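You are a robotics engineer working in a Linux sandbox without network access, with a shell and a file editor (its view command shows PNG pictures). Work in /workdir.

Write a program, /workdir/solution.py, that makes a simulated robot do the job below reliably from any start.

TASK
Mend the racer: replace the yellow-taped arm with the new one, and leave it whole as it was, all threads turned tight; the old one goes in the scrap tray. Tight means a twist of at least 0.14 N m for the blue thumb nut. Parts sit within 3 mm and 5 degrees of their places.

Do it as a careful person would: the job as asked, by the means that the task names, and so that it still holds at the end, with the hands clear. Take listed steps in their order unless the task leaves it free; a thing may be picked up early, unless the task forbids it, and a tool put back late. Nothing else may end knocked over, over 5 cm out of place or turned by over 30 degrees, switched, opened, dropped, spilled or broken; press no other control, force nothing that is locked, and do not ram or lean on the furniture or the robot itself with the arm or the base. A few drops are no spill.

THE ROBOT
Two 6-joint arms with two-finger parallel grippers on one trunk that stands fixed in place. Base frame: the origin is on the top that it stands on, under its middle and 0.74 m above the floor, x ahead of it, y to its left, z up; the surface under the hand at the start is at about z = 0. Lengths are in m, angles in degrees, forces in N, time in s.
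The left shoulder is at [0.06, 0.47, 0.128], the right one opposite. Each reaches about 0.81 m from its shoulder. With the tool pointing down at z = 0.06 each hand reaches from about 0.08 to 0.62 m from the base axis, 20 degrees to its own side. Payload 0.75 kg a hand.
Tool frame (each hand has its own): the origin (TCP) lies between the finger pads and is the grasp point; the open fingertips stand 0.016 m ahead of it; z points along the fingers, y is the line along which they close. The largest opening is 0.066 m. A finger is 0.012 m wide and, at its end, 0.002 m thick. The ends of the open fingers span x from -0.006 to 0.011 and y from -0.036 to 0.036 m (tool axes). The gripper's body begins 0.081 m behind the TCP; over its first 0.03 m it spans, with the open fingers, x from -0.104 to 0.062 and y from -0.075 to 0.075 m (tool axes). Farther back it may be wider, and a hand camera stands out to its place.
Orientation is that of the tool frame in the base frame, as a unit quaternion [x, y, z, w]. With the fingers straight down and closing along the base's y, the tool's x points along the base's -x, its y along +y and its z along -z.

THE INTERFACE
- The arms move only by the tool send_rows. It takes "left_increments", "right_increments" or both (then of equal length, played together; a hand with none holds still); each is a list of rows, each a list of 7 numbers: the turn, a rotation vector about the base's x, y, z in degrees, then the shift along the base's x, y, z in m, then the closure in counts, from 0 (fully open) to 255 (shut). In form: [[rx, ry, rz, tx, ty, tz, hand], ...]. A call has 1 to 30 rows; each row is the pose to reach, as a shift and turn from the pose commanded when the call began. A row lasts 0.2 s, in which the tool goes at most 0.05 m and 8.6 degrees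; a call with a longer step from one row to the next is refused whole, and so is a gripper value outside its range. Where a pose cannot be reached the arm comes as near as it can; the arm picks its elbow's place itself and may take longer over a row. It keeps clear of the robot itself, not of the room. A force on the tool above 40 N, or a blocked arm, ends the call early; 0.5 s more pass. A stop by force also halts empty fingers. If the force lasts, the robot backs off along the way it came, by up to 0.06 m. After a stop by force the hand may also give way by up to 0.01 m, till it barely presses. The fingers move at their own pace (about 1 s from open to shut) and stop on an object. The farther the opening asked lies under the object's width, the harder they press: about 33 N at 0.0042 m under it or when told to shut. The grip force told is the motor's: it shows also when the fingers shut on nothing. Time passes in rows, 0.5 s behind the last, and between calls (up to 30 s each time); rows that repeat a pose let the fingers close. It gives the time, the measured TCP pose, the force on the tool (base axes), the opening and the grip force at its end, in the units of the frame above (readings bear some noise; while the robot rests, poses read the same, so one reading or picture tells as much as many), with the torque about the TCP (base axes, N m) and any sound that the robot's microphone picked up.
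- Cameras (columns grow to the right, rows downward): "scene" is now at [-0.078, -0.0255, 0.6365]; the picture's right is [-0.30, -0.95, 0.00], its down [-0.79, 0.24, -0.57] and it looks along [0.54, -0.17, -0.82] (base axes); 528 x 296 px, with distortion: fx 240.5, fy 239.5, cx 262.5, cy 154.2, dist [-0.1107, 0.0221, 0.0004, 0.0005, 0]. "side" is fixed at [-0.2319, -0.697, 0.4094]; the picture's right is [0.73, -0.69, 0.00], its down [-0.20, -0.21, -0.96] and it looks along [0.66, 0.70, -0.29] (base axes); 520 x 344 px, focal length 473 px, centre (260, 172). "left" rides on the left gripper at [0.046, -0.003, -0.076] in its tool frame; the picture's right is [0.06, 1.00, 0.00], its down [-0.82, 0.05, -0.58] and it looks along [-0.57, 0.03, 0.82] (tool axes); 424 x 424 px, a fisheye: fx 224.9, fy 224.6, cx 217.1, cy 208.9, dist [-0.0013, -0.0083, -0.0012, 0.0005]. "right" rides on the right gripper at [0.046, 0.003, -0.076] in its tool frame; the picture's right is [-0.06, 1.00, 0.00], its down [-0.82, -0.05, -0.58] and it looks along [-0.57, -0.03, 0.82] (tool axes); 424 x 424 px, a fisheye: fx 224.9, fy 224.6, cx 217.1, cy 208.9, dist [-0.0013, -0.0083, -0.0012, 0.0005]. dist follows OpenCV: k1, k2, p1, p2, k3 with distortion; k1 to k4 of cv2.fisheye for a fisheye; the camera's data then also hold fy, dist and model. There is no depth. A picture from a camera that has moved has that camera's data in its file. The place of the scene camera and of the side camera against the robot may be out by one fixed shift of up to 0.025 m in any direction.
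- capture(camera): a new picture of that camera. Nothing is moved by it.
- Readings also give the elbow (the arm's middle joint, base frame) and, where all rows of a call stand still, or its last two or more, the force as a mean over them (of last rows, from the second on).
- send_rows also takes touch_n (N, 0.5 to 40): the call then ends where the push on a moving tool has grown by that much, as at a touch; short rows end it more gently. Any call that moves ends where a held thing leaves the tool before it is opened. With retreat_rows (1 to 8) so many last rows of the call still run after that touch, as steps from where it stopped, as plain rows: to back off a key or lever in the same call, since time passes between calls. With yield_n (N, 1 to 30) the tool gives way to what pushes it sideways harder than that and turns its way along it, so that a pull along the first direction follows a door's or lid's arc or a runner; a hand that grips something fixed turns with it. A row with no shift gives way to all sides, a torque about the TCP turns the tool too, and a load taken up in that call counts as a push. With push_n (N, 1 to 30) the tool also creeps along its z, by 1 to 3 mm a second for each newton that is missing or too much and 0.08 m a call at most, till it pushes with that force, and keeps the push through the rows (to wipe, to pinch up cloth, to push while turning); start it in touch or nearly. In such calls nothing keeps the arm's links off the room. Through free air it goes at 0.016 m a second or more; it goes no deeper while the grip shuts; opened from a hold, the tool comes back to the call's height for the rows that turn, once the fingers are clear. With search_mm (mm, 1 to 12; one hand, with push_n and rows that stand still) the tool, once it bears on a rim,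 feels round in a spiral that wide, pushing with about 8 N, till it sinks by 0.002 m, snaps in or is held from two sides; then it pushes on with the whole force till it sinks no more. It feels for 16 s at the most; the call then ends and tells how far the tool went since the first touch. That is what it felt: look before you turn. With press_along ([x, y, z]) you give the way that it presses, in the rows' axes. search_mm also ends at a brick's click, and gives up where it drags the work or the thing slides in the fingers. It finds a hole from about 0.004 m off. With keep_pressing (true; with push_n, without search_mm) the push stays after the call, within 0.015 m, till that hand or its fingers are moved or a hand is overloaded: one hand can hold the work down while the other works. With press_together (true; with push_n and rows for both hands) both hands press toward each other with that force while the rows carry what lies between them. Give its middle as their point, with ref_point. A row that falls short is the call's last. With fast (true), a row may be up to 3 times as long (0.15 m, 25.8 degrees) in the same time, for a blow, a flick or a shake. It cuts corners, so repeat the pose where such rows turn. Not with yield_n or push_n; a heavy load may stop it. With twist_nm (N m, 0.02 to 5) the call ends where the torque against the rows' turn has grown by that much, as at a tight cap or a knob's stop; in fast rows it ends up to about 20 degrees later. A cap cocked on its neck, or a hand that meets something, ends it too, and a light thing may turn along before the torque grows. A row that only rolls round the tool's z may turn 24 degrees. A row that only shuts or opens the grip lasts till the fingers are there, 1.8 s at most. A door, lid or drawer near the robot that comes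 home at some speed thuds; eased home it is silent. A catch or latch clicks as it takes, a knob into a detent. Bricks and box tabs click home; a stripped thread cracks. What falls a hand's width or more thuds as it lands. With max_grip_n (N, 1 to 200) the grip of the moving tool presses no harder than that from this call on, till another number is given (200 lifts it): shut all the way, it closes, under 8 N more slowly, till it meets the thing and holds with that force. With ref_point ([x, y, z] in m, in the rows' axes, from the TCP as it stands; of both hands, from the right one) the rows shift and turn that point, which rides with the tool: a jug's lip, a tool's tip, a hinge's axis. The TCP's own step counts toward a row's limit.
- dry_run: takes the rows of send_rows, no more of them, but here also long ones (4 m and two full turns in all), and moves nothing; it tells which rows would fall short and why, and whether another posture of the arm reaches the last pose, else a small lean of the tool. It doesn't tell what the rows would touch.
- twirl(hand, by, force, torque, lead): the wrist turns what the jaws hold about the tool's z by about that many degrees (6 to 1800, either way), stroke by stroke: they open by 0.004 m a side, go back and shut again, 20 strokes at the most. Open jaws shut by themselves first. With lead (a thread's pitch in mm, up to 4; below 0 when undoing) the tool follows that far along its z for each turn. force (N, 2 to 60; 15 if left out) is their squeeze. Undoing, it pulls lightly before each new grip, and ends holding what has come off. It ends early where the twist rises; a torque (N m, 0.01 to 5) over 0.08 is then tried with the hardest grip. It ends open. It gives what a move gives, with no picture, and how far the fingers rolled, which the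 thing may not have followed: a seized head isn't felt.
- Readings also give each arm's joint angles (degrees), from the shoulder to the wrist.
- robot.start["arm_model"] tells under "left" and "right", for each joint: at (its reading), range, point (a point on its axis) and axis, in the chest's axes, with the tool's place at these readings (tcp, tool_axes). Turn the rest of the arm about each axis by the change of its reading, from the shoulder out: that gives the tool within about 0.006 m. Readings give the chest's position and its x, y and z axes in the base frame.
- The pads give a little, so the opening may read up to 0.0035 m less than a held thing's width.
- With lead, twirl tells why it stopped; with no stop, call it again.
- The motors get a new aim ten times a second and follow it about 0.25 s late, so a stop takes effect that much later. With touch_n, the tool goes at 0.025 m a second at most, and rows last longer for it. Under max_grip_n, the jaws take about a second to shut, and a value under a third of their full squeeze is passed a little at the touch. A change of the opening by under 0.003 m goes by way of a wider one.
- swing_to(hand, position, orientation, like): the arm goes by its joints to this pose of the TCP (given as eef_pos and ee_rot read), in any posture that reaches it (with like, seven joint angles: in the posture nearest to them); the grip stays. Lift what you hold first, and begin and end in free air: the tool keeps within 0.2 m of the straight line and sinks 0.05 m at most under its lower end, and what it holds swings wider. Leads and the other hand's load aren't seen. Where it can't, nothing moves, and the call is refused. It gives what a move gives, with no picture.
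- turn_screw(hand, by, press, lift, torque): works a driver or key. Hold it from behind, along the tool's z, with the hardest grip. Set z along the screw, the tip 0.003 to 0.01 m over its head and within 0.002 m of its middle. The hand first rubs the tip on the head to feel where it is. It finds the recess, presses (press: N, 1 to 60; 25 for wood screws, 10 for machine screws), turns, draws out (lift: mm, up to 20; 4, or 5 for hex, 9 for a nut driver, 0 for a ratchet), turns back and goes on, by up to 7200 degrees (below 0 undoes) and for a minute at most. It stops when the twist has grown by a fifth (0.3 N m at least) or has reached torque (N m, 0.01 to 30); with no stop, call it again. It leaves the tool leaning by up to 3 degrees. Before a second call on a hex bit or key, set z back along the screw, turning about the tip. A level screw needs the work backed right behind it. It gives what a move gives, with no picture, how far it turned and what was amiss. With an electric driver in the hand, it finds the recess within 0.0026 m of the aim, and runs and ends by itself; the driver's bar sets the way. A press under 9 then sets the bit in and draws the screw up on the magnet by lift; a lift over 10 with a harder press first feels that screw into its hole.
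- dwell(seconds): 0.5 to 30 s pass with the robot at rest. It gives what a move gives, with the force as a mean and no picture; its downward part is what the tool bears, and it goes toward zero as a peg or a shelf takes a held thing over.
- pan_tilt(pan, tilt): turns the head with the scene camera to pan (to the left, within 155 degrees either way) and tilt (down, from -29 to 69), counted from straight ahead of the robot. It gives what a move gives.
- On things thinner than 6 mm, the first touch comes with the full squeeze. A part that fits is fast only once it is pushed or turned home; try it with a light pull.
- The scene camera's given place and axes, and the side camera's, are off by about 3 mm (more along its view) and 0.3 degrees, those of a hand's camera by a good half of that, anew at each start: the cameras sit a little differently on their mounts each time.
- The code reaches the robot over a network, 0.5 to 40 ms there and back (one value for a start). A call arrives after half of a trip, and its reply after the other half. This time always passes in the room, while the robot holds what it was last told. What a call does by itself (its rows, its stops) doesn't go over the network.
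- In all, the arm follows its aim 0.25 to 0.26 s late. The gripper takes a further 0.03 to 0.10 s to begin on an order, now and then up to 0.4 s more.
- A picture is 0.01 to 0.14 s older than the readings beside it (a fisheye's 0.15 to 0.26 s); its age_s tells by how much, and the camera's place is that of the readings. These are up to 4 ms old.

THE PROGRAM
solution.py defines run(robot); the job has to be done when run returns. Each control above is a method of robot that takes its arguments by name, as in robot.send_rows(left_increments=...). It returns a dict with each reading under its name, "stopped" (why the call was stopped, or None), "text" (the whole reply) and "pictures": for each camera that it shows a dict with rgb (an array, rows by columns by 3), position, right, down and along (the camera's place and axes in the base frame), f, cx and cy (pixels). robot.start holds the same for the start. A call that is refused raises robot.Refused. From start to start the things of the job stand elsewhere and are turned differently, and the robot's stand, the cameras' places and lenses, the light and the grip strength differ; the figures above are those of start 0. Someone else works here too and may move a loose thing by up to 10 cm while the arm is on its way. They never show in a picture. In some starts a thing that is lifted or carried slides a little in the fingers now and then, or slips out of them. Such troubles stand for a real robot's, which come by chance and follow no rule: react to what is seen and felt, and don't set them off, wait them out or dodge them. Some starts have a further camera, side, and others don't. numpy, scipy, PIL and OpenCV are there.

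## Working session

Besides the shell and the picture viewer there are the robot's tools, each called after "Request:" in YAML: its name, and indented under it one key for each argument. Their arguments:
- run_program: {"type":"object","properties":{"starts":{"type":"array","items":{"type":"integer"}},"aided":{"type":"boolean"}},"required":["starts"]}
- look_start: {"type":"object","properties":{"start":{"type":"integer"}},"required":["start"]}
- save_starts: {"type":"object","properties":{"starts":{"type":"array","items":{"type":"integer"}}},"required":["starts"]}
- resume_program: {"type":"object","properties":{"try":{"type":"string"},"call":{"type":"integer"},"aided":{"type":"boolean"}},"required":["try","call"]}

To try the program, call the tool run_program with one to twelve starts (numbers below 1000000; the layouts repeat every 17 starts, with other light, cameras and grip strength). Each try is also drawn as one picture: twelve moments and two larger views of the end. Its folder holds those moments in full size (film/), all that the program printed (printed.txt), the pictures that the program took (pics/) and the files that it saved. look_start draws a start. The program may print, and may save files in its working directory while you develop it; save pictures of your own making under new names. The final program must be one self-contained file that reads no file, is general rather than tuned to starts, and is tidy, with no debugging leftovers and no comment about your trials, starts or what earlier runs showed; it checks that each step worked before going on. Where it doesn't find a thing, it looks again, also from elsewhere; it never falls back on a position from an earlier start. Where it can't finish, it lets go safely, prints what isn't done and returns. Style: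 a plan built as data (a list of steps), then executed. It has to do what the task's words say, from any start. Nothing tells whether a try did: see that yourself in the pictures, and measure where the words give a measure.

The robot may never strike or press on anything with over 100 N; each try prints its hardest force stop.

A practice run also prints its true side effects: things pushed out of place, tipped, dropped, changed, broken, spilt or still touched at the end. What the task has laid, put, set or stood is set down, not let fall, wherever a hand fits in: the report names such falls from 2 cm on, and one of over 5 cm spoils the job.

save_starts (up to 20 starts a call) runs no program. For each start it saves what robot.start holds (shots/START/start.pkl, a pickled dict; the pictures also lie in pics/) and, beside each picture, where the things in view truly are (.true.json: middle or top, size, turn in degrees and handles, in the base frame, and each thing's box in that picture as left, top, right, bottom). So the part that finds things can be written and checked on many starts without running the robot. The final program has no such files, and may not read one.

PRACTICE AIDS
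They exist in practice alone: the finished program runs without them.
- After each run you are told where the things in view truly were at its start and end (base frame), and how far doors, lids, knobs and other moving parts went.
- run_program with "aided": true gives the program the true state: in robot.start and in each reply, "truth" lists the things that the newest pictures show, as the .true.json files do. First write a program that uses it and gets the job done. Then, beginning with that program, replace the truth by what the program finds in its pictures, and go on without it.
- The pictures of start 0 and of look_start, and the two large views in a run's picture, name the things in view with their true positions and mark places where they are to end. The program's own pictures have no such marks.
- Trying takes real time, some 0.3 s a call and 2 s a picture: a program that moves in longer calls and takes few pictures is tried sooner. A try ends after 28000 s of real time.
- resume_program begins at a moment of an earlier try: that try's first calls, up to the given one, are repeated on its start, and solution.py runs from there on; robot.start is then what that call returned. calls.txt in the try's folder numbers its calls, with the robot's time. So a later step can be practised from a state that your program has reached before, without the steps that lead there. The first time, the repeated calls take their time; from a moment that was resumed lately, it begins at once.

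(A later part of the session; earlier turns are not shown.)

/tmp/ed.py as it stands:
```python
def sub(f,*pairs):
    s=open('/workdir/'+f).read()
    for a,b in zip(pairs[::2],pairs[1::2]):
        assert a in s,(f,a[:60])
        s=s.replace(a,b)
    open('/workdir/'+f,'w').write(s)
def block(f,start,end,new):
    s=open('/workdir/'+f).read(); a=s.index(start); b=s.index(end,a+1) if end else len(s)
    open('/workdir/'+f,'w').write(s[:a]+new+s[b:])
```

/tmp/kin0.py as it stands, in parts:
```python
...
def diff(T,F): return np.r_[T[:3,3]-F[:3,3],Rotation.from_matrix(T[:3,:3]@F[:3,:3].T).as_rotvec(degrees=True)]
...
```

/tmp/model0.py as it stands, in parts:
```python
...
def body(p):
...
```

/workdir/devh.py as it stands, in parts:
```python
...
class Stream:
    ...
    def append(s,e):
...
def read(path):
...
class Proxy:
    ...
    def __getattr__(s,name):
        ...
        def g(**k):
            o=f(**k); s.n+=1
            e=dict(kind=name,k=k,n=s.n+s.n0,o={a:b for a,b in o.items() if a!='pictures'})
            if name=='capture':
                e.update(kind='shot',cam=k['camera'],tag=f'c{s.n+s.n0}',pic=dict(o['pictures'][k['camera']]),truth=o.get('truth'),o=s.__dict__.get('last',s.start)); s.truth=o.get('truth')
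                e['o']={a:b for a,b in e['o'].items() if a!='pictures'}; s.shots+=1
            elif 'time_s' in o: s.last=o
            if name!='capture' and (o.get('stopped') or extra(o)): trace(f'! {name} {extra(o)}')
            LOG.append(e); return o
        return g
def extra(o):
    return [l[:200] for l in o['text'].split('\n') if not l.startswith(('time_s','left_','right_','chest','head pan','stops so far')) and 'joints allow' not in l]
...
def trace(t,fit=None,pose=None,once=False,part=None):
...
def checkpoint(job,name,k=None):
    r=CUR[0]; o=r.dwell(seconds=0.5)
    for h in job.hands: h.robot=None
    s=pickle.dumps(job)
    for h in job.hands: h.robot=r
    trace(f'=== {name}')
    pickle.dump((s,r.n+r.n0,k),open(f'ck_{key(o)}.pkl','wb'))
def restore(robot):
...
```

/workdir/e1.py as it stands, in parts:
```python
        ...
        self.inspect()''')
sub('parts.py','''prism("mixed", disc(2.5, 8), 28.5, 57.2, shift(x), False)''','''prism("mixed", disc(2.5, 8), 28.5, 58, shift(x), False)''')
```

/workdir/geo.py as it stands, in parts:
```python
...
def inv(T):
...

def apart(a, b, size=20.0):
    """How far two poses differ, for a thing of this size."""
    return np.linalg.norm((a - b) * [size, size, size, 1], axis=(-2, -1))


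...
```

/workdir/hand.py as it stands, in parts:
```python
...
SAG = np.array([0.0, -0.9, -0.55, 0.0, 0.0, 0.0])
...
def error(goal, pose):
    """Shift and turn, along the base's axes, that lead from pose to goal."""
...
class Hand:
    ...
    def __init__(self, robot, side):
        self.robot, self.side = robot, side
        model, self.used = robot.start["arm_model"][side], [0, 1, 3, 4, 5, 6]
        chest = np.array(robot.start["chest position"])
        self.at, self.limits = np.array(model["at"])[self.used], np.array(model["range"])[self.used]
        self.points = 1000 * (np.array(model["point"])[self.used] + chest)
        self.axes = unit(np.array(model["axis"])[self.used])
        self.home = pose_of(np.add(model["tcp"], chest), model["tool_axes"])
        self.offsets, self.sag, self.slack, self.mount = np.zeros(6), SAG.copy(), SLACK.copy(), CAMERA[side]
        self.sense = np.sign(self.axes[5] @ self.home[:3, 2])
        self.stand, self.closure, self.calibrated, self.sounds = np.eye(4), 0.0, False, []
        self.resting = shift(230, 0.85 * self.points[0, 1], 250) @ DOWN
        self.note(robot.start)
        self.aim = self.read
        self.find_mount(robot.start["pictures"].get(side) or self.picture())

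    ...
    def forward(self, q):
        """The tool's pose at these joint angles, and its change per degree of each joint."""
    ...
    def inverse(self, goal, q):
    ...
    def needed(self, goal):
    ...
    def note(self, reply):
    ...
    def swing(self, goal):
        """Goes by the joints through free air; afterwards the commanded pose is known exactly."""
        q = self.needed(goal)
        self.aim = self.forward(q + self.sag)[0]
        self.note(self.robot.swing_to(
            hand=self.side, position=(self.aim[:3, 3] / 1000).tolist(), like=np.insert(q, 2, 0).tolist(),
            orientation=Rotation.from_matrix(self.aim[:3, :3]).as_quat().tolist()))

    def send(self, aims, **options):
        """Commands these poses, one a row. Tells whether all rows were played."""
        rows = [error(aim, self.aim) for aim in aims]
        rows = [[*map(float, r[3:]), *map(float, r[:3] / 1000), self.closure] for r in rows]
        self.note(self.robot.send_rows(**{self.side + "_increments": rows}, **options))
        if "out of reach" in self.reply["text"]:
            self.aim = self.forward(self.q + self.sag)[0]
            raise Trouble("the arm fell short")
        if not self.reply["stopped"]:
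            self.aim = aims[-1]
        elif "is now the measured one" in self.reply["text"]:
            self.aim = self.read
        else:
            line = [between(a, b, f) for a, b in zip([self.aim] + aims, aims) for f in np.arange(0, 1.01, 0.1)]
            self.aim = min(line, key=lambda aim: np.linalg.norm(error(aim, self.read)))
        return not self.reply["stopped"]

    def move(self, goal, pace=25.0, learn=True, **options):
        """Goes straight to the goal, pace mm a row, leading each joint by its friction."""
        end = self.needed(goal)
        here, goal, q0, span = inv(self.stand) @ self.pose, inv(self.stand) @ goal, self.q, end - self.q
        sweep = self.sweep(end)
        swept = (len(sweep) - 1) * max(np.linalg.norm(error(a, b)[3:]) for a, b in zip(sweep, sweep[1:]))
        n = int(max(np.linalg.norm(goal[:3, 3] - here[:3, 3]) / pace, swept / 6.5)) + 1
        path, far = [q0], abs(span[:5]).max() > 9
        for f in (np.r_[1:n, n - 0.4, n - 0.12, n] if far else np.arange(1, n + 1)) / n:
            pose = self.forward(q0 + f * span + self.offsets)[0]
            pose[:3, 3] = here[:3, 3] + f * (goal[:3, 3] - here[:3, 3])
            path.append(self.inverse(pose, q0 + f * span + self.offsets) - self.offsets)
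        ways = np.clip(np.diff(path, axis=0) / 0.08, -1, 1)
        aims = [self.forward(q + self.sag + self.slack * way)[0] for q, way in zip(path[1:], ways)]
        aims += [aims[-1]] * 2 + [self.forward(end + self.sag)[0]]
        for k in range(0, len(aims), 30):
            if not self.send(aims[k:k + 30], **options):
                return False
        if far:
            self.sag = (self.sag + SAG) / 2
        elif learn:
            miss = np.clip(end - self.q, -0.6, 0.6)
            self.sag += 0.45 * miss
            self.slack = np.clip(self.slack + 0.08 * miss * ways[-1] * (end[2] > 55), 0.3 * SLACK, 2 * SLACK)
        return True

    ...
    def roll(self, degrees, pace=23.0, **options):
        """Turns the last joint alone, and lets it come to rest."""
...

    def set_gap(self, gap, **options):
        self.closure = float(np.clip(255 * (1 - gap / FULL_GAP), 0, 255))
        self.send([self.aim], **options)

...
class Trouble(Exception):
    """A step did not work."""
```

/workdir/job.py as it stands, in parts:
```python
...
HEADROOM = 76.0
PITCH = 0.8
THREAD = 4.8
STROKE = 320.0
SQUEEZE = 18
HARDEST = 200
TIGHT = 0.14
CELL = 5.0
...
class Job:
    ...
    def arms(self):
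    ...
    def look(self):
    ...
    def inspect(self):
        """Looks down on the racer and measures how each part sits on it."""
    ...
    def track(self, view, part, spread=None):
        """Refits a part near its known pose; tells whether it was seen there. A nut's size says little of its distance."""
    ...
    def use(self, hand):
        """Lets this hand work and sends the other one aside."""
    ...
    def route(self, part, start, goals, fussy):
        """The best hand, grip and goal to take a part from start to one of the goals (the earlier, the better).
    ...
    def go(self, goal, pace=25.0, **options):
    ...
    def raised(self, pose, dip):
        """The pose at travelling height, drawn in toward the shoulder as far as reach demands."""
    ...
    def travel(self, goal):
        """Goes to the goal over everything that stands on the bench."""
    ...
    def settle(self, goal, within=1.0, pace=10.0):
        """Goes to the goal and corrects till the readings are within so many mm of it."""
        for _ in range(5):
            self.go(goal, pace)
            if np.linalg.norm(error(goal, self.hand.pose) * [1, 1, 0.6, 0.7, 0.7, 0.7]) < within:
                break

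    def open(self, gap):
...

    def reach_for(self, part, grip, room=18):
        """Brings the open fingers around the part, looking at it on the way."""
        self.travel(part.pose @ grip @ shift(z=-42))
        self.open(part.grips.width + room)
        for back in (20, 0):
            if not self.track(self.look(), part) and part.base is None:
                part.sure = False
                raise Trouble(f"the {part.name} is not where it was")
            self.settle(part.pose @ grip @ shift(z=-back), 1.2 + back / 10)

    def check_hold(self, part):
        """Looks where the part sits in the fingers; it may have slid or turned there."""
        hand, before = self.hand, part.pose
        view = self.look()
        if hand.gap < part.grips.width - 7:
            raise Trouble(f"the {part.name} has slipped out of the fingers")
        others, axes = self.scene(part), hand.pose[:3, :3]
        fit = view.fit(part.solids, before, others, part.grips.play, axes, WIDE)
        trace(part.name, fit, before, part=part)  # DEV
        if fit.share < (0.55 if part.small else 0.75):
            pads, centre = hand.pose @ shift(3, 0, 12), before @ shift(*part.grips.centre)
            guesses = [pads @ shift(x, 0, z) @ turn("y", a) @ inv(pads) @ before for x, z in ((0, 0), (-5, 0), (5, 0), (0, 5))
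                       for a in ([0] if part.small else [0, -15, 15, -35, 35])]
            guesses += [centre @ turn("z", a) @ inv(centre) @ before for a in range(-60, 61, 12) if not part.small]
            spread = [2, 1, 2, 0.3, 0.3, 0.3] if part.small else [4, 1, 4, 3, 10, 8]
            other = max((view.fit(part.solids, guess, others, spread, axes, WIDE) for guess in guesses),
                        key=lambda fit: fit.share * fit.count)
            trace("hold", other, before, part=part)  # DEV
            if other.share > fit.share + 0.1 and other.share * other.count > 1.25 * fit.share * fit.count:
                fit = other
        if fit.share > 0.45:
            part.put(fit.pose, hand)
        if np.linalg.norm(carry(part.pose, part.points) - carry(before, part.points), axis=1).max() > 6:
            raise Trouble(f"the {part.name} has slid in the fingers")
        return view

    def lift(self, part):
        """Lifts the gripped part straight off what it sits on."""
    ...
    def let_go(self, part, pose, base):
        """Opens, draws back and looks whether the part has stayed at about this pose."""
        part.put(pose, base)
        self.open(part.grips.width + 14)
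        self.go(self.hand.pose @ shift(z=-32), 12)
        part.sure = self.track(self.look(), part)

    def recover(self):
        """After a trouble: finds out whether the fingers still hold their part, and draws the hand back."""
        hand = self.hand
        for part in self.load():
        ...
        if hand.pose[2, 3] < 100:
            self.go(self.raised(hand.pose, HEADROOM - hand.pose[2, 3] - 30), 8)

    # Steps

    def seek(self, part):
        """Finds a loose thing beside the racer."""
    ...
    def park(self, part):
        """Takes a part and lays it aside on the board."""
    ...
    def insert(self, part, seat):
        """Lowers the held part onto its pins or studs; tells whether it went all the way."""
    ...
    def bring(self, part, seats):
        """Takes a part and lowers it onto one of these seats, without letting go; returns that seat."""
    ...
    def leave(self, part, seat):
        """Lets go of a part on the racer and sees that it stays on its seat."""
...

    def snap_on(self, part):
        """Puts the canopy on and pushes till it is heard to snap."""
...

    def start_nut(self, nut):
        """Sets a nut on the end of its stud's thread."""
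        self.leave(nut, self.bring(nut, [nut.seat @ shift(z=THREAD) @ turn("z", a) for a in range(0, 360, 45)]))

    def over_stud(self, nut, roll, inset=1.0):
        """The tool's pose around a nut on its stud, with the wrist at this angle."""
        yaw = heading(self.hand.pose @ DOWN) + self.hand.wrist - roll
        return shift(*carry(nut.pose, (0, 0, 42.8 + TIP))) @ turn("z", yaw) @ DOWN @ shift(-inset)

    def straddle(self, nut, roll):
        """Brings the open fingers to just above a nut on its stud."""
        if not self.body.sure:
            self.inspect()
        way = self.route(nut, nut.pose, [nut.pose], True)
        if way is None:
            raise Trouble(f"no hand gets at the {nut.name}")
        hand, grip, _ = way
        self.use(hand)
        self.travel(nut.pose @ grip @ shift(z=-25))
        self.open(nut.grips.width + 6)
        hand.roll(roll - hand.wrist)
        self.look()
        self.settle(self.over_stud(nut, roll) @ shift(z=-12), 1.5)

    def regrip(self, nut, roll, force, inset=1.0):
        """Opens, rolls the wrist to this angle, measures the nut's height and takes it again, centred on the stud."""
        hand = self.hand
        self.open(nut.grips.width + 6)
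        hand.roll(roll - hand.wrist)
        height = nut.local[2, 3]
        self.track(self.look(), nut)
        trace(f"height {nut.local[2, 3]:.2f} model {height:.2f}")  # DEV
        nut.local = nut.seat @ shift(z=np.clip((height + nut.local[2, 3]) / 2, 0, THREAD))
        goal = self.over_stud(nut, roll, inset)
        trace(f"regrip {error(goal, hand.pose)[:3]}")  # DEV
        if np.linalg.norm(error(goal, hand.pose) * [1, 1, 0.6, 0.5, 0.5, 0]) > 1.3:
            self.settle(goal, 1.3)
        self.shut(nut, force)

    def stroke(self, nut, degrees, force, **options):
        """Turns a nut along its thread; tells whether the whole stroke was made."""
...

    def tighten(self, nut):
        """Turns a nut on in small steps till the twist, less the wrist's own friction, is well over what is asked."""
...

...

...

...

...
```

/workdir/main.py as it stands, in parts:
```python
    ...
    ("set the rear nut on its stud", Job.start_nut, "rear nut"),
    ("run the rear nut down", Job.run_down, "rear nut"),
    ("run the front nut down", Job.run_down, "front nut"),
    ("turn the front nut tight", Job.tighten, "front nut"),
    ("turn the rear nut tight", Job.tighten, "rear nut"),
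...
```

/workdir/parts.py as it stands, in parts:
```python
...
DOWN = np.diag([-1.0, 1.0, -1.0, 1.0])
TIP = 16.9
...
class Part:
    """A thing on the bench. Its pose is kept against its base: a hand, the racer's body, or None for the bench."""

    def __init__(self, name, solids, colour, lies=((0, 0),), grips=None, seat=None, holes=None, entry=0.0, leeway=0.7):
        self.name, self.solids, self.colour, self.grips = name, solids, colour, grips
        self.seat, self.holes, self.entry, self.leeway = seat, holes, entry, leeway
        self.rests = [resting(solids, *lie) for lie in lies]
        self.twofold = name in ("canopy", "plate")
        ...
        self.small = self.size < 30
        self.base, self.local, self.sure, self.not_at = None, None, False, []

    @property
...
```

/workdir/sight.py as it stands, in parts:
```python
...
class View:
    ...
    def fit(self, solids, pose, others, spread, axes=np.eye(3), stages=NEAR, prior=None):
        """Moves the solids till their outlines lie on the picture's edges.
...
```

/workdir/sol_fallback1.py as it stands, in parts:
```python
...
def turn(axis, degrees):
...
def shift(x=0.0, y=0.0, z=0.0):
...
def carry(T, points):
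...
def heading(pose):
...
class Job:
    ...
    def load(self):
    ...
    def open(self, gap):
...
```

```bash
cd /workdir && cat > t18.py <<'E'
import pickle,numpy as np
np.set_printoptions(precision=2,suppress=True,linewidth=200)
D=pickle.load(open('moves.pkl','rb'))
SLACK = np.array([0.27, 0.62, 0.44, 0.12, 0.12, 0.3]); SAG = np.array([0.0, -0.9, -0.55, 0.0, 0.0, 0.0])
for k,M in D.items():
    n=[i for i,m in enumerate(M) if m['kind']=='stop']+[len(M)]; D[k]=M[:n[0]]
if __name__=='__main__':
  for k,M in D.items():
    M=[m for m in M if m['kind']=='move' and m['rows']<=5 and np.linalg.norm(m['f'])<6]
    o=[]
    for j in range(6):
        w=np.array([np.sign(m['lead'][j]-m['aim'][j]) for m in M]); y=np.array([m['lead'][j]-m['q'][j] for m in M]); ok=np.array([abs(m['q'][j]-m['q0'][j])>.15 for m in M])
        c=np.linalg.lstsq(np.c_[np.ones(len(w)),w][ok],y[ok],rcond=None)[0]; o.append(f'{c[0]:5.2f} {c[1]:4.2f} {np.std(y[ok]-c[0]-c[1]*w[ok]):.2f}')
    print(f'{k:12s}',len(M),' | '.join(o))
  for k in ('033_start13','033_start2','033_start15','033_start4'):
    R=[m for m in D[k] if m['kind']=='roll' and abs(m['q'][5]-m['q0'][5])>200]
    for shut in (0,1):
      for sg in (-1,1):
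        X=[m for m in R if m['shut']==shut and np.sign(m['q'][5])==sg]
        if X: print(k,'shut' if shut else 'open',sg,len(X),'aim-q',np.mean([m['aim']-m['q'] for m in X],0),'sd',np.std([m['aim']-m['q'] for m in X],0)[:5],'before',np.mean([m['aim']-m['q0'] for m in X],0)[:5])
E
python3 t18.py
```

```text
031_start0   87  0.01 0.24 0.12 | -0.97 0.64 0.25 | -0.45 0.44 0.32 |  0.02 0.09 0.16 | -0.12 0.17 0.26 |  0.02 0.24 0.18
031_start11  83  0.03 0.27 0.06 | -1.02 0.61 0.25 | -0.49 0.43 0.19 |  0.05 0.07 0.16 | -0.07 0.22 0.19 |  0.02 0.17 0.18
031_start12  96  0.01 0.29 0.11 | -1.15 0.68 0.29 | -0.47 0.48 0.27 |  0.03 0.08 0.16 | -0.02 0.18 0.23 | -0.00 0.21 0.20
031_start14  73  0.01 0.33 0.05 | -1.02 0.69 0.28 | -0.62 0.36 0.28 |  0.03 0.04 0.15 |  0.04 0.15 0.23 | -0.01 0.27 0.18
031_start16  82 -0.01 0.24 0.06 | -1.23 0.70 0.26 | -0.32 0.39 0.27 | -0.01 0.04 0.11 | -0.13 0.15 0.23 |  0.03 0.15 0.16
031_start3   78  0.01 0.29 0.09 | -1.00 0.69 0.17 | -0.59 0.40 0.22 |  0.04 0.06 0.14 | -0.05 0.21 0.22 | -0.11 0.26 0.17
031_start6   79 -0.06 0.31 0.10 | -0.92 0.61 0.21 | -0.60 0.36 0.23 |  0.01 0.08 0.13 |  0.06 0.11 0.18 | -0.10 0.20 0.18
031_start7   83 -0.03 0.19 0.11 | -1.00 0.57 0.25 | -0.50 0.47 0.26 | -0.01 0.04 0.12 | -0.08 0.17 0.22 |  0.02 0.23 0.20
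033_start1   99 -0.02 0.20 0.08 | -1.01 0.62 0.19 | -0.39 0.43 0.22 | -0.05 0.02 0.14 | -0.12 0.20 0.23 | -0.01 0.20 0.17
033_start10  60 -0.07 0.21 0.10 | -1.10 0.68 0.35 | -0.47 0.43 0.25 |  0.00 0.08 0.13 | -0.05 0.12 0.17 | -0.04 0.15 0.15
033_start13  96  0.00 0.31 0.09 | -0.99 0.61 0.21 | -0.37 0.39 0.23 |  0.03 0.06 0.13 | -0.13 0.21 0.20 | -0.00 0.17 0.16
033_start15  90  0.02 0.23 0.13 | -0.92 0.58 0.21 | -0.64 0.48 0.20 |  0.02 0.06 0.14 |  0.05 0.18 0.21 | -0.01 0.25 0.15
033_start2   114  0.00 0.19 0.07 | -0.98 0.57 0.28 | -0.63 0.54 0.33 | -0.02 0.08 0.18 | -0.02 0.24 0.28 |  0.06 0.26 0.20
033_start4   136  0.02 0.26 0.08 | -1.00 0.65 0.32 | -0.71 0.46 0.31 |  0.03 0.05 0.17 |  0.03 0.16 0.26 | -0.04 0.20 0.19
033_start8   54 -0.04 0.28 0.10 | -1.01 0.58 0.26 | -0.44 0.35 0.26 |  0.07 0.14 0.21 |  0.02 0.22 0.27 | -0.04 0.21 0.16
033_start9   28  0.02 0.35 0.12 | -0.89 0.55 0.19 | -0.64 0.48 0.16 |  0.05 -0.06 0.13 | -0.02 0.25 0.20 |  0.11 0.09 0.18
033_start13 open -1 14 aim-q [ 0.09 -1.04 -0.29  0.07 -0.18 -0.43] sd [0.06 0.05 0.05 0.11 0.09] before [ 0.1  -1.04 -0.34  0.01 -0.1 ]
033_start13 open 1 14 aim-q [-0.06 -0.97 -0.42  0.02 -0.    0.27] sd [0.05 0.09 0.07 0.08 0.17] before [-0.07 -1.   -0.38  0.08 -0.01]
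033_start13 shut -1 16 aim-q [-0.07 -1.01 -0.34  0.03 -0.19 -0.37] sd [0.06 0.11 0.07 0.07 0.14] before [ 0.   -1.02 -0.46  0.02 -0.02]
033_start13 shut 1 13 aim-q [ 0.11 -1.05 -0.31  0.09 -0.15  0.27] sd [0.05 0.06 0.07 0.09 0.13] before [ 0.03 -1.01 -0.39  0.14 -0.1 ]
033_start2 open -1 14 aim-q [ 0.06 -1.02 -0.6   0.03  0.11 -0.44] sd [0.04 0.17 0.08 0.08 0.15] before [ 0.09 -1.04 -0.62 -0.04  0.04]
033_start2 open 1 15 aim-q [-0.05 -1.   -0.56  0.01  0.06  0.48] sd [0.07 0.22 0.12 0.09 0.11] before [-0.08 -1.05 -0.42  0.07 -0.06]
033_start2 shut -1 16 aim-q [-0.09 -0.96 -0.51  0.05 -0.09 -0.5 ] sd [0.09 0.11 0.11 0.07 0.16] before [-0.01 -0.98 -0.6   0.02  0.02]
033_start2 shut 1 13 aim-q [ 0.09 -1.   -0.64  0.02  0.04  0.37] sd [0.05 0.15 0.08 0.07 0.13] before [ 0.04 -1.01 -0.74  0.04  0.15]
033_start15 open -1 14 aim-q [ 0.08 -0.91 -0.65  0.09  0.19 -0.36] sd [0.06 0.11 0.09 0.1  0.2 ] before [ 0.09 -0.91 -0.64  0.    0.13]
033_start15 open 1 14 aim-q [-0.05 -0.9  -0.52  0.06  0.13  0.34] sd [0.04 0.05 0.1  0.06 0.16] before [-0.07 -0.89 -0.53  0.07  0.13]
033_start15 shut -1 16 aim-q [-0.07 -0.91 -0.52 -0.01  0.05 -0.5 ] sd [0.07 0.05 0.13 0.09 0.12] before [-0.05 -0.92 -0.63  0.02  0.21]
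033_start15 shut 1 13 aim-q [ 0.09 -0.92 -0.63  0.08  0.14  0.37] sd [0.06 0.09 0.1  0.06 0.18] before [ 0.04 -0.89 -0.67  0.11  0.15]
033_start4 open -1 14 aim-q [ 0.07 -1.09 -0.67  0.05 -0.   -0.4 ] sd [0.06 0.13 0.12 0.09 0.16] before [ 0.07 -1.08 -0.81  0.09  0.1 ]
033_start4 open 1 16 aim-q [-0.1  -1.07 -0.57  0.03 -0.04  0.36] sd [0.06 0.13 0.14 0.1  0.18] before [-0.12 -1.07 -0.61  0.12  0.02]
033_start4 shut -1 16 aim-q [-0.13 -1.09 -0.64  0.04 -0.03 -0.41] sd [0.05 0.13 0.17 0.07 0.14] before [-0.04 -1.09 -0.79  0.05  0.08]
033_start4 shut 1 13 aim-q [ 0.08 -1.12 -0.72  0.13  0.03  0.29] sd [0.04 0.09 0.15 0.07 0.12] before [ 0.02 -1.09 -0.72  0.13  0.07]
```

```bash
cd /workdir && cat > t19.py <<'E'
from t18 import *
rows=[]
for k,M in D.items():
    M=[m for m in M if m['kind']=='move' and m['rows']<=5 and np.linalg.norm(m['f'])<6]
    Y=np.array([m['aim']-m['q'] for m in M]); mean=np.median(Y,0)
    for m in M:
        lead=m['lead']-m['aim']; want=m['aim']-mean-m['q0']
        if abs(want[:5]).max()<2.5: rows.append((m['aim']-m['q']-mean,lead,want,m['rows'],m['q']-m['q0']))
Y,Ld,W,N,DQ=[np.array(x) for x in zip(*rows)]
print(len(Y),'sd of miss',Y.std(0))
for j in range(5):
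    X=np.c_[Ld[:,:5],W[:,:5]]; c=np.linalg.lstsq(X,Y[:,j],rcond=None)[0]
    print(j,'lead',c[:5],'want',c[5:],'sd',Y[:,j].std().round(2),'->',(Y[:,j]-X@c).std().round(2))
print(np.corrcoef(Y[:,:5].T))
for j in (0,1,2,4):
    s=np.sign(Ld[:,j]); a=W[:,j]*s; o=[]
    for lo,hi in ((-1,-.1),(-.1,.1),(.1,.3),(.3,.6),(.6,1.2),(1.2,3)):
        ok=(a>lo)&(a<=hi)&(abs(Ld[:,j])>.7*SLACK[j]); o.append(f'{ok.sum()}: {np.mean(-(Y[:,j]*s)[ok]):.2f}±{np.std((Y[:,j]*s)[ok]):.2f}' if ok.sum() else '-')
    print(j,'overshoot',o)
E
python3 t19.py
```

```text
1051 sd of miss [0.07 0.23 0.24 0.13 0.23 0.15]
0 lead [0.   0.   0.02 0.02 0.05] want [ 0.14  0.   -0.02  0.   -0.01] sd 0.07 -> 0.07
1 lead [-0.04 -0.03 -0.06 -0.15 -0.23] want [0.1  0.4  0.17 0.07 0.21] sd 0.23 -> 0.19
2 lead [-0.   -0.03 -0.15 -0.04 -0.14] want [-0.07 -0.    0.14 -0.04  0.04] sd 0.24 -> 0.23
3 lead [-0.03 -0.01 -0.04 -0.49 -0.09] want [0.1  0.02 0.06 0.31 0.04] sd 0.13 -> 0.12
4 lead [-0.   -0.06 -0.05  0.13 -0.17] want [0.01 0.04 0.07 0.01 0.07] sd 0.23 -> 0.22
[[ 1.   -0.03  0.   -0.17 -0.05]
 [-0.03  1.   -0.32  0.05  0.07]
 [ 0.   -0.32  1.   -0.05 -0.59]
 [-0.17  0.05 -0.05  1.    0.09]
 [-0.05  0.07 -0.59  0.09  1.  ]]
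0 overshoot ['-', '148: -0.01±0.07', '253: -0.02±0.09', '20: -0.05±0.07', '7: 0.08±0.11', '2: -0.05±0.17']
1 overshoot ['21: 0.19±0.11', '107: 0.05±0.16', '222: -0.04±0.17', '251: -0.13±0.22', '167: -0.18±0.25', '17: -0.07±0.37']
2 overshoot ['12: 0.05±0.17', '85: 0.11±0.22', '151: 0.05±0.20', '237: -0.00±0.24', '238: -0.06±0.30', '123: -0.04±0.26']
4 overshoot ['3: 0.24±0.11', '79: 0.09±0.22', '199: 0.01±0.21', '190: -0.03±0.21', '209: -0.03±0.23', '230: -0.04±0.24']
```

```bash
cd /workdir && python3 - <<'E'
import glob,numpy as np,re
from devh import read
for d in sorted(glob.glob('runs/03[13]*')):
    L=read(d+'/log.pkl'); T=open(d+'/trace.txt').read().split('\n')
    H=[int(l.split()[0]) for l in T if ' height ' in l][:16]; St=[int(l.split()[3]) for l in T if ' stroke ' in l][:16]
    S={e['n']:e for e in L if e['kind']=='shot'}; out=[]
    for x,a in ((.286,0),(.374,8)):
        y=[]
        for n in H[a:a+8]:
            t=[t for t in S[n]['truth'] if 'nut' in t['name'] and abs(t['centre'][0]-x)<.01 and t['centre'][2]>.04]
            y.append((t[0]['yaw'],t[0]['centre'][2]*1000) if t else (np.nan,np.nan))
        y=np.array(y); out.append(f"slip {((-np.array(St[a:a+7])-np.diff(y[:,0])+180)%360-180).astype(int)}")
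    g=max(e['o'].get('right_grip_force',0) for e in L if e['kind']=='send_rows'),max(e['o'].get('left_grip_force',0) for e in L if e['kind']=='send_rows')
    print(d[5:],*out,g)
E
```

```text
031_start0 slip [13 -3 -1  0  0  1  2] slip [ 2  1  2  3  1 -1  0] (33.5, 0.3)
031_start11 slip [10 -1 -1  0  0  1  0] slip [-1  1  1  3 -1 -1 -1] (33.6, 0.3)
031_start12 slip [ 0  0  4  0 -2 -1  0] slip [-1 -1  0  0  7 -1 -4] (34.0, 0.3)
031_start14 slip [-1  0  1  1  4  0 -1] slip [ 1  3  3 -1 -2 -2  0] (16.6, 33.7)
031_start16 slip [-3 -1  0  0 -1  1  3] slip [ 1  1 10  0  0 -2  2] (16.6, 33.6)
031_start3 slip [ 0  9 -1  0 -1  1  0] slip [ 0  0  0  1  4  0 -1] (33.7, 0.2)
031_start6 slip [ 1  5  0 -3  0  0  0] slip [ 1  0  0  6  0 -1  0] (33.8, 0.3)
031_start7 slip [ 5 -2 -4 -1 -1 -1  2] slip [ 1  6  0 -1 -3  0  1] (33.7, 16.2)
033_start1 slip [ 9  0 -1  0  1  0  0] slip [ 0 -1  9 -1 -1  0  0] (33.6, 0.3)
033_start10 slip [11 -1 -1  0  0  0  4] slip [-1  0  1  4  0 -1  0] (16.6, 0.2)
033_start13 slip [11 -1  1 -1  0  0  1] slip [ 0  0  1  4 -1 -3  0] (33.6, 0.3)
033_start15 slip [ 1  0  1  0  0 -2 -1] slip [ 0  0  0  1  5  0 -2] (33.6, 0.3)
033_start2 slip [ 9 -2  0 -2  0  0  2] slip [-1  1  5 -1 -1  1 -1] (33.5, 0.3)
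033_start4 slip [ 8 -1 -5 -1 -1  0  0] slip [ 2  6  0 -2  0 -1  1] (33.4, 16.6)
033_start8 slip [ 0  1  8 -1 -1  0 -1] slip [0 0 0 1 4 2 0] (33.6, 16.3)
033_start9 slip [ 8 -1  0  0  0  1  1] slip [ 0  1  7 -1 -2  0 -1] (33.5, 0.2)
```

```bash
cd /workdir && cat > t20.py <<'E'
from t18 import *
import glob
from hand import *
job=pickle.loads(pickle.load(open(sorted(glob.glob('/workdir/runs/033_start1/ck_*.pkl'))[0],'rb'))[0]); H={h.side:h for h in job.hands}
for k,M in D.items():
    for m in M:
        if 'q' in m: m['J']=H[m['side']].forward(m['q'])[1][:3]
for g,gr,back in ((0,0,0),(.1,0,.5),(.2,0,.5),(.3,0,.5),(.45,0,.5),(.2,.5,.5),(.2,.5,0),(.3,.5,0),(.1,.5,0),(.15,.3,.2)):
    E=[];R=[]
    for k,M in D.items():
        sag={s:SAG.copy() for s in H}
        for m in M:
            s=sag[m['side']]; e=m['aim']-m['q']-s
            if m['kind']=='move' and np.linalg.norm(m['f'])<6:
                if abs(m['q']-m['q0'])[:5].max()>9: s+=back*(SAG-s)
                else: E.append(m['J']@e); s+=g*np.clip(e,-.6,.6)
            elif m['kind']=='roll' and abs(m['q'][5]-m['q0'][5])>150 and not m['shut']:
                R.append(m['J']@e); s[:5]+=gr*np.clip(e,-.6,.6)[:5]
    print(g,gr,back,'move',np.sqrt(np.mean(np.square(E),0)),'roll',np.sqrt(np.mean(np.square(R),0)))
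E
python3 t20.py
```

```text
0 0 0 move [0.82 0.92 2.72] roll [0.75 0.92 1.67]
0.1 0 0.5 move [0.77 0.84 2.23] roll [0.71 0.88 1.14]
0.2 0 0.5 move [0.76 0.83 2.02] roll [0.7  0.91 1.11]
0.3 0 0.5 move [0.76 0.83 1.91] roll [0.71 0.93 1.14]
0.45 0 0.5 move [0.77 0.85 1.82] roll [0.73 0.97 1.18]
0.2 0.5 0.5 move [0.78 0.87 2.07] roll [0.56 0.68 0.9 ]
0.2 0.5 0 move [0.81 0.89 2.17] roll [0.56 0.68 0.94]
0.3 0.5 0 move [0.81 0.88 2.1 ] roll [0.58 0.71 0.88]
0.1 0.5 0 move [0.83 0.91 2.28] roll [0.56 0.65 1.09]
0.15 0.3 0.2 move [0.78 0.86 2.16] roll [0.58 0.69 1.  ]
```

```bash
cd /workdir && python3 - <<'E'
from ed import *
sub('hand.py','''        self.stand, self.closure, self.calibrated, self.sounds = np.eye(4), 0.0, False, []
''','''        self.stand, self.closure, self.calibrated, self.astray, self.sounds = np.eye(4), 0.0, False, False, []
''','''        q = self.needed(goal)
        self.aim = self.forward(q + self.sag)[0]
        self.note(self.robot.swing_to(
            hand=self.side, position=(self.aim[:3, 3] / 1000).tolist(), like=np.insert(q, 2, 0).tolist(),
            orientation=Rotation.from_matrix(self.aim[:3, :3]).as_quat().tolist()))
''','''        q = self.needed(goal)
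        aim = self.forward(q + SAG)[0]
        self.note(self.robot.swing_to(
            hand=self.side, position=(aim[:3, 3] / 1000).tolist(), like=np.insert(q, 2, 0).tolist(),
            orientation=Rotation.from_matrix(aim[:3, :3]).as_quat().tolist()))
        self.aim, self.sag, self.astray = aim, SAG.copy(), False

    def regain(self):
        """A stop leaves the commanded pose known only roughly. In free air, a swing on the spot mends that."""
        if self.astray:
            with contextlib.suppress(Trouble, self.robot.Refused):
                self.swing(self.pose)
                trace(f"regained {self.inverse(self.aim, self.q) - self.q}")  # DEV
''')
block('hand.py','''        if "out of reach" in self.reply["text"]:''','    def move(','''        short = "out of reach" in self.reply["text"]
        stopped = short or bool(self.reply["stopped"])
        self.aim, self.astray = self.forward(self.q + self.sag)[0] if stopped else aims[-1], self.astray or stopped
        if short:
            raise Trouble("the arm fell short")
        return not stopped

''')
sub('hand.py','''    def set_gap(''','''    def roll_to(self, goal):
        """Rolls to a goal on nearly the same axis. A long roll shakes the joints free of their friction and shows their sag."""
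        end = self.needed(goal)
        degrees = self.sense * (end - self.q)[5]
        self.send([self.forward(np.r_[(end + self.sag)[:5], self.inverse(self.aim, self.q)[5]])[0]])
        if self.roll(degrees) and abs(degrees) > 150:
            self.sag[:5] += 0.5 * np.clip(end - self.q, -0.6, 0.6)[:5]

    def set_gap(''')
sub('parts.py','''        self.base, self.local, self.sure, self.not_at = None, None, False, []
''','''        self.base, self.local, self.sure, self.not_at, self.rise = None, None, False, [], 0.0
''','''    """A thing on the bench. Its pose is kept against its base: a hand, the racer's body, or None for the bench."""
''','''    """A thing on the bench. Its pose is kept against its base: a hand, the racer's body, or None for the bench.

    Its holes start onto their pins at the height entry, if they are within leeway of them. A nut's rise is how far
    above its seat it stands on its thread.
    """
''')
sub('job.py','other.share * other.count > 1.25 * fit.share * fit.count','other.count > 1.2 * fit.count',
'''        for _ in range(5):
            self.go(goal, pace)
            if np.linalg.norm(error(goal, self.hand.pose) * [1, 1, 0.6, 0.7, 0.7, 0.7]) < within:
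                break
''','''        for attempt in range(8):
            off = error(goal, self.hand.pose)
            if np.linalg.norm(off * [1, 1, 0.6, 0.7, 0.7, 0.7]) < within * max(1, 0.6 + attempt / 5):
                return
            if attempt > 1 and off[2] < -2.5 and self.hand.reply[self.hand.side + "_force"][2] > 6:
                self.hand.sag = SAG.copy()
                raise Trouble("the hand has come down on something")
            self.go(goal, pace)
''',
'''        self.go(self.hand.pose @ shift(z=-32), 12)
''','''        self.go(self.hand.pose @ shift(z=-32), 12)
        self.hand.regain()
''',
'''            self.go(self.raised(hand.pose, HEADROOM - hand.pose[2, 3] - 30), 8)
''','''            self.go(self.raised(hand.pose, HEADROOM - hand.pose[2, 3] - 30), 8)
        hand.regain()
''',
'''    def snap_on(self, part):''','''    def straighten(self, arm):
        """An arm has play on its pins till it is clamped. Fingers that close where its motor belongs set it straight."""
        for _ in range(3):
            if abs(heading(inv(arm.seat) @ arm.local)) < 1.5:
                return
            grip = self.approach(arm, self.body.pose @ arm.seat)
            self.reach_for(arm, grip, seat=arm.seat)
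            self.shut(arm, 10)
            self.let_go(arm, self.body.pose @ arm.seat, self.body)
            self.inspect()

    def snap_on(self, part):''')
block('job.py','    def reach_for','    def check_hold','''    def approach(self, part, pose):
        """Chooses the hand for a part that stays at this pose, and returns the grip."""
        if not self.body.sure:
            self.inspect()
        way = self.route(part, pose, [pose], True)
        if way is None:
            raise Trouble(f"no hand gets at the {part.name}")
        self.use(way[0])
        return way[1]

    def reach_for(self, part, grip, room=18, seat=None):
        """Brings the open fingers around the part, or around its seat on the racer, looking at it on the way."""
        self.travel(part.pose @ grip @ shift(z=-42))
        self.open(part.grips.width + room)
        for back in (20, 0):
            if not self.track(self.look(), part) and part.base is None:
                part.sure = False
                raise Trouble(f"the {part.name} is not where it was")
            pose = part.pose if seat is None else self.body.pose @ seat
            self.settle(pose @ grip @ shift(z=-back), 1.2 + back / 10)

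''')
block('job.py','    def start_nut','    def tighten','''    def start_nut(self, nut):
        """Sets a nut on the end of its stud's thread."""
        self.leave(nut, self.bring(nut, [nut.seat @ shift(z=THREAD) @ turn("z", a) for a in range(0, 360, 45)]))
        nut.rise = THREAD

    def over_stud(self, nut, roll, inset=1.0):
        """The tool's pose around a nut on its stud, with the wrist at this angle."""
        yaw = heading(self.hand.pose @ DOWN) + self.hand.wrist - roll
        place = carry(self.body.pose @ nut.seat, (0, 0, 42.8 + TIP + nut.rise / 2))
        return shift(*place) @ turn("z", yaw) @ DOWN @ shift(-inset)

    def straddle(self, nut, roll):
        """Brings the open fingers down around a nut on its stud."""
        grip = self.approach(nut, nut.pose)
        self.travel(nut.pose @ grip @ shift(z=-25))
        self.open(nut.grips.width + 6)
        self.hand.roll(roll - self.hand.wrist)
        self.look()
        self.settle(self.over_stud(nut, roll) @ shift(z=-12), 1.3)
        self.settle(self.over_stud(nut, roll), 2, 5)

    def regrip(self, nut, roll, force, inset=1.0):
        """Opens, rolls the wrist to this angle and takes the nut again; returns the rise at which it was seen."""
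        hand = self.hand
        self.open(nut.grips.width + 6)
        if abs(hand.wrist - roll) > 5:
            hand.roll_to(self.over_stud(nut, roll, inset))
        nut.local = nut.seat @ shift(z=nut.rise)
        self.track(self.look(), nut)
        trace(f"height {nut.local[2, 3]:.2f} model {nut.rise:.2f}")  # DEV
        trace(f"regrip {error(self.over_stud(nut, roll, inset), hand.pose)[:3]}")  # DEV
        self.settle(self.over_stud(nut, roll, inset), 1.4)
        self.shut(nut, force)
        return nut.local[2, 3]

    def stroke(self, nut, degrees, **options):
        """Turns the gripped nut along its thread; tells whether the whole stroke was made."""
        hand = self.hand
        before = hand.wrist
        whole = hand.roll(degrees, **options)
        trace(f"stroke {hand.wrist - before:.0f} gap {hand.gap:.1f} mz {hand.twist} {whole}")  # DEV
        if hand.gap < nut.grips.width - 7:
            raise Trouble(f"the fingers have slid off the {nut.name}")
        nut.rise = np.clip(nut.rise + PITCH * (before - hand.wrist) / 360, 0, THREAD)
        nut.local = nut.seat @ shift(z=nut.rise)
        return whole

    def unscrew(self, nut):
        """Turns a nut off its thread and lays it aside."""
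        if nut.base is self.body:
            self.straddle(nut, STROKE / 2)
            seen = []
            while len(seen) * STROKE < 360 * (THREAD / PITCH + 1) or max(seen[-3:]) < min(seen[0], 1) + THREAD / 2:
                if len(seen) == 12:
                    raise Trouble(f"the {nut.name} does not come off")
                seen.append(self.regrip(nut, STROKE / 2, SQUEEZE if nut.rise else FIRM))
                self.stroke(nut, -STROKE)
            self.lift(nut)
        self.park(nut)

    def run_down(self, nut, till=-1.0):
        """Turns a nut till it bears on the plate, or till its rise is under the one given."""
        self.straddle(nut, -STROKE / 2)
        for _ in range(12):
            self.regrip(nut, -STROKE / 2, FIRM)
            bears = not self.stroke(nut, STROKE, twist_nm=0.06) and nut.rise < 2
            if bears or nut.rise < till:
                return self.let_go(nut, nut.pose, self.body)
        raise Trouble(f"the {nut.name} does not run down its stud")

    def run_on(self, nut):
        """Turns a nut on till about a turn is left, so that the plate lies loose and flat on the arms."""
        self.run_down(nut, PITCH)

''')
sub('job.py','SQUEEZE = 18\n','SQUEEZE = 18\nFIRM = 26\n')
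sub('main.py','''    ("run the rear nut down", Job.run_down, "rear nut"),
    ("run the front nut down", Job.run_down, "front nut"),
''','''    ("run the rear nut on loosely", Job.run_on, "rear nut"),
    ("see that the clamp plate lies flat", Job.check_seat, "plate"),
    *[(f"set the {arm} straight", Job.straighten, arm) for arm in ("new arm", "arm 1", "arm 2", "arm 3")],
    ("run the rear nut down", Job.run_down, "rear nut"),
    ("run the front nut down", Job.run_down, "front nut"),
''')
E
grep -n "between" *.py | grep -v "^t[0-9]\|^sol" | head; python3 -c "import main"; grep -h "sits" runs/033_start13/trace.txt | tail -6 | sed 's/  */ /g'
```

```text
geo.py:49:def between(a, b, share):
geo.py:59:    """The angle between the pose's z and the vertical."""
geo.py:78:    """Maps between pixels and directions in a camera's own frame."""
 692 1059.7 sits canopy [0.11 0.36 0.05 0.23 0. 0.28]
 692 1059.7 sits plate [-0.14 0.86 -0.08 0.15 0.02 -0.25]
 692 1059.7 sits new arm [-0.44 -0.98 -0.11 0.1 -0.06 1.09]
 692 1059.7 sits arm 1 [ 0.26 -1.07 -0.13 -0. -0.08 1.99]
 692 1059.7 sits arm 2 [ 0.47 -0.03 0.17 0.05 0.05 -0.21]
 692 1059.7 sits arm 3 [-0.12 -1.39 -0.28 0.11 -0.08 3.39]
```

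```bash
cd /workdir && python3 - <<'E'
from ed import *
sub('job.py','till=-1.0','till=0.0')
block('geo.py','def between','def apart','')
sub('devh.py','''            o=f(**k); s.n+=1
''','''            o=slip(s,f,k) if name=='send_rows' else f(**k); s.n+=1
''','''def extra(o):''','''SLIPS=[None]; STEP=[0]
def slip(s,f,k):
    """opens the fingers in mid-carry for the entries 'step:share' of the first line of inject.txt"""
    if SLIPS[0] is None:
        import fcntl
        SLIPS[0]={}
        if os.path.exists('/workdir/inject.txt'):
            with open('/workdir/inject.txt','r+') as h:
                fcntl.flock(h,fcntl.LOCK_EX); L=h.read().split('\\n'); h.seek(0); h.truncate(); h.write('\\n'.join(L[1:]))
            SLIPS[0]={int(w.split(':')[0]):float(w.split(':')[1]) for w in L[0].split()}; trace(f'inject {SLIPS[0]}')
    if SLIPS[0].get(-1,99)<=STEP[0]: raise SystemError('cut')
    key=[a for a in k if a.endswith('increments')][0]; rows=[list(r) for r in k[key]]; job=JOB[0]
    if STEP[0] in SLIPS[0] and job and job.load() and np.hypot(*rows[-1][3:5])>0.05 and rows[-1][6]==255:
        share=SLIPS[0].pop(STEP[0]); d=[np.hypot(*r[3:5]) for r in rows]; n=int(np.searchsorted(d,share*d[-1])); n=min(max(n,1),len(rows)-2)
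        for r in rows[n:]: r[6]=max(0,255*(1-(job.hand.gap+7)/66))
        f(**{**k,key:rows[:n+2]}); s.n+=1
        o=dict(f(**{key:[[0,0,0,0,0,0,255]]})); o['stopped']='INJECTED: the held thing left the tool'; return o
    return f(**k)
def extra(o):''',
'''    trace(f'=== {name}')
''','''    trace(f'=== {name}'); STEP[0]=k
''')
E
python3 -c "
import main
for k,e in enumerate(main.PLAN): print(k,e[0])"; rm -f inject.txt
```

```text
0 find the racer and its taped arm
1 find the scrap tray
2 find the new arm
3 take off the canopy
4 take off the front nut
5 take off the rear nut
6 take off the clamp plate
7 lay the taped arm in the scrap tray
8 put in the new arm
9 see that arm 1 sits on its pins
10 see that arm 2 sits on its pins
11 see that arm 3 sits on its pins
12 put on the clamp plate
13 set the front nut on its stud
14 run the front nut on loosely
15 set the rear nut on its stud
16 run the rear nut on loosely
17 see that the clamp plate lies flat
18 set the new arm straight
19 set the arm 1 straight
20 set the arm 2 straight
21 set the arm 3 straight
22 run the rear nut down
23 run the front nut down
24 turn the front nut tight
25 turn the rear nut tight
26 see that the clamp plate still sits right
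27 put on the canopy
28 take the hand away
```

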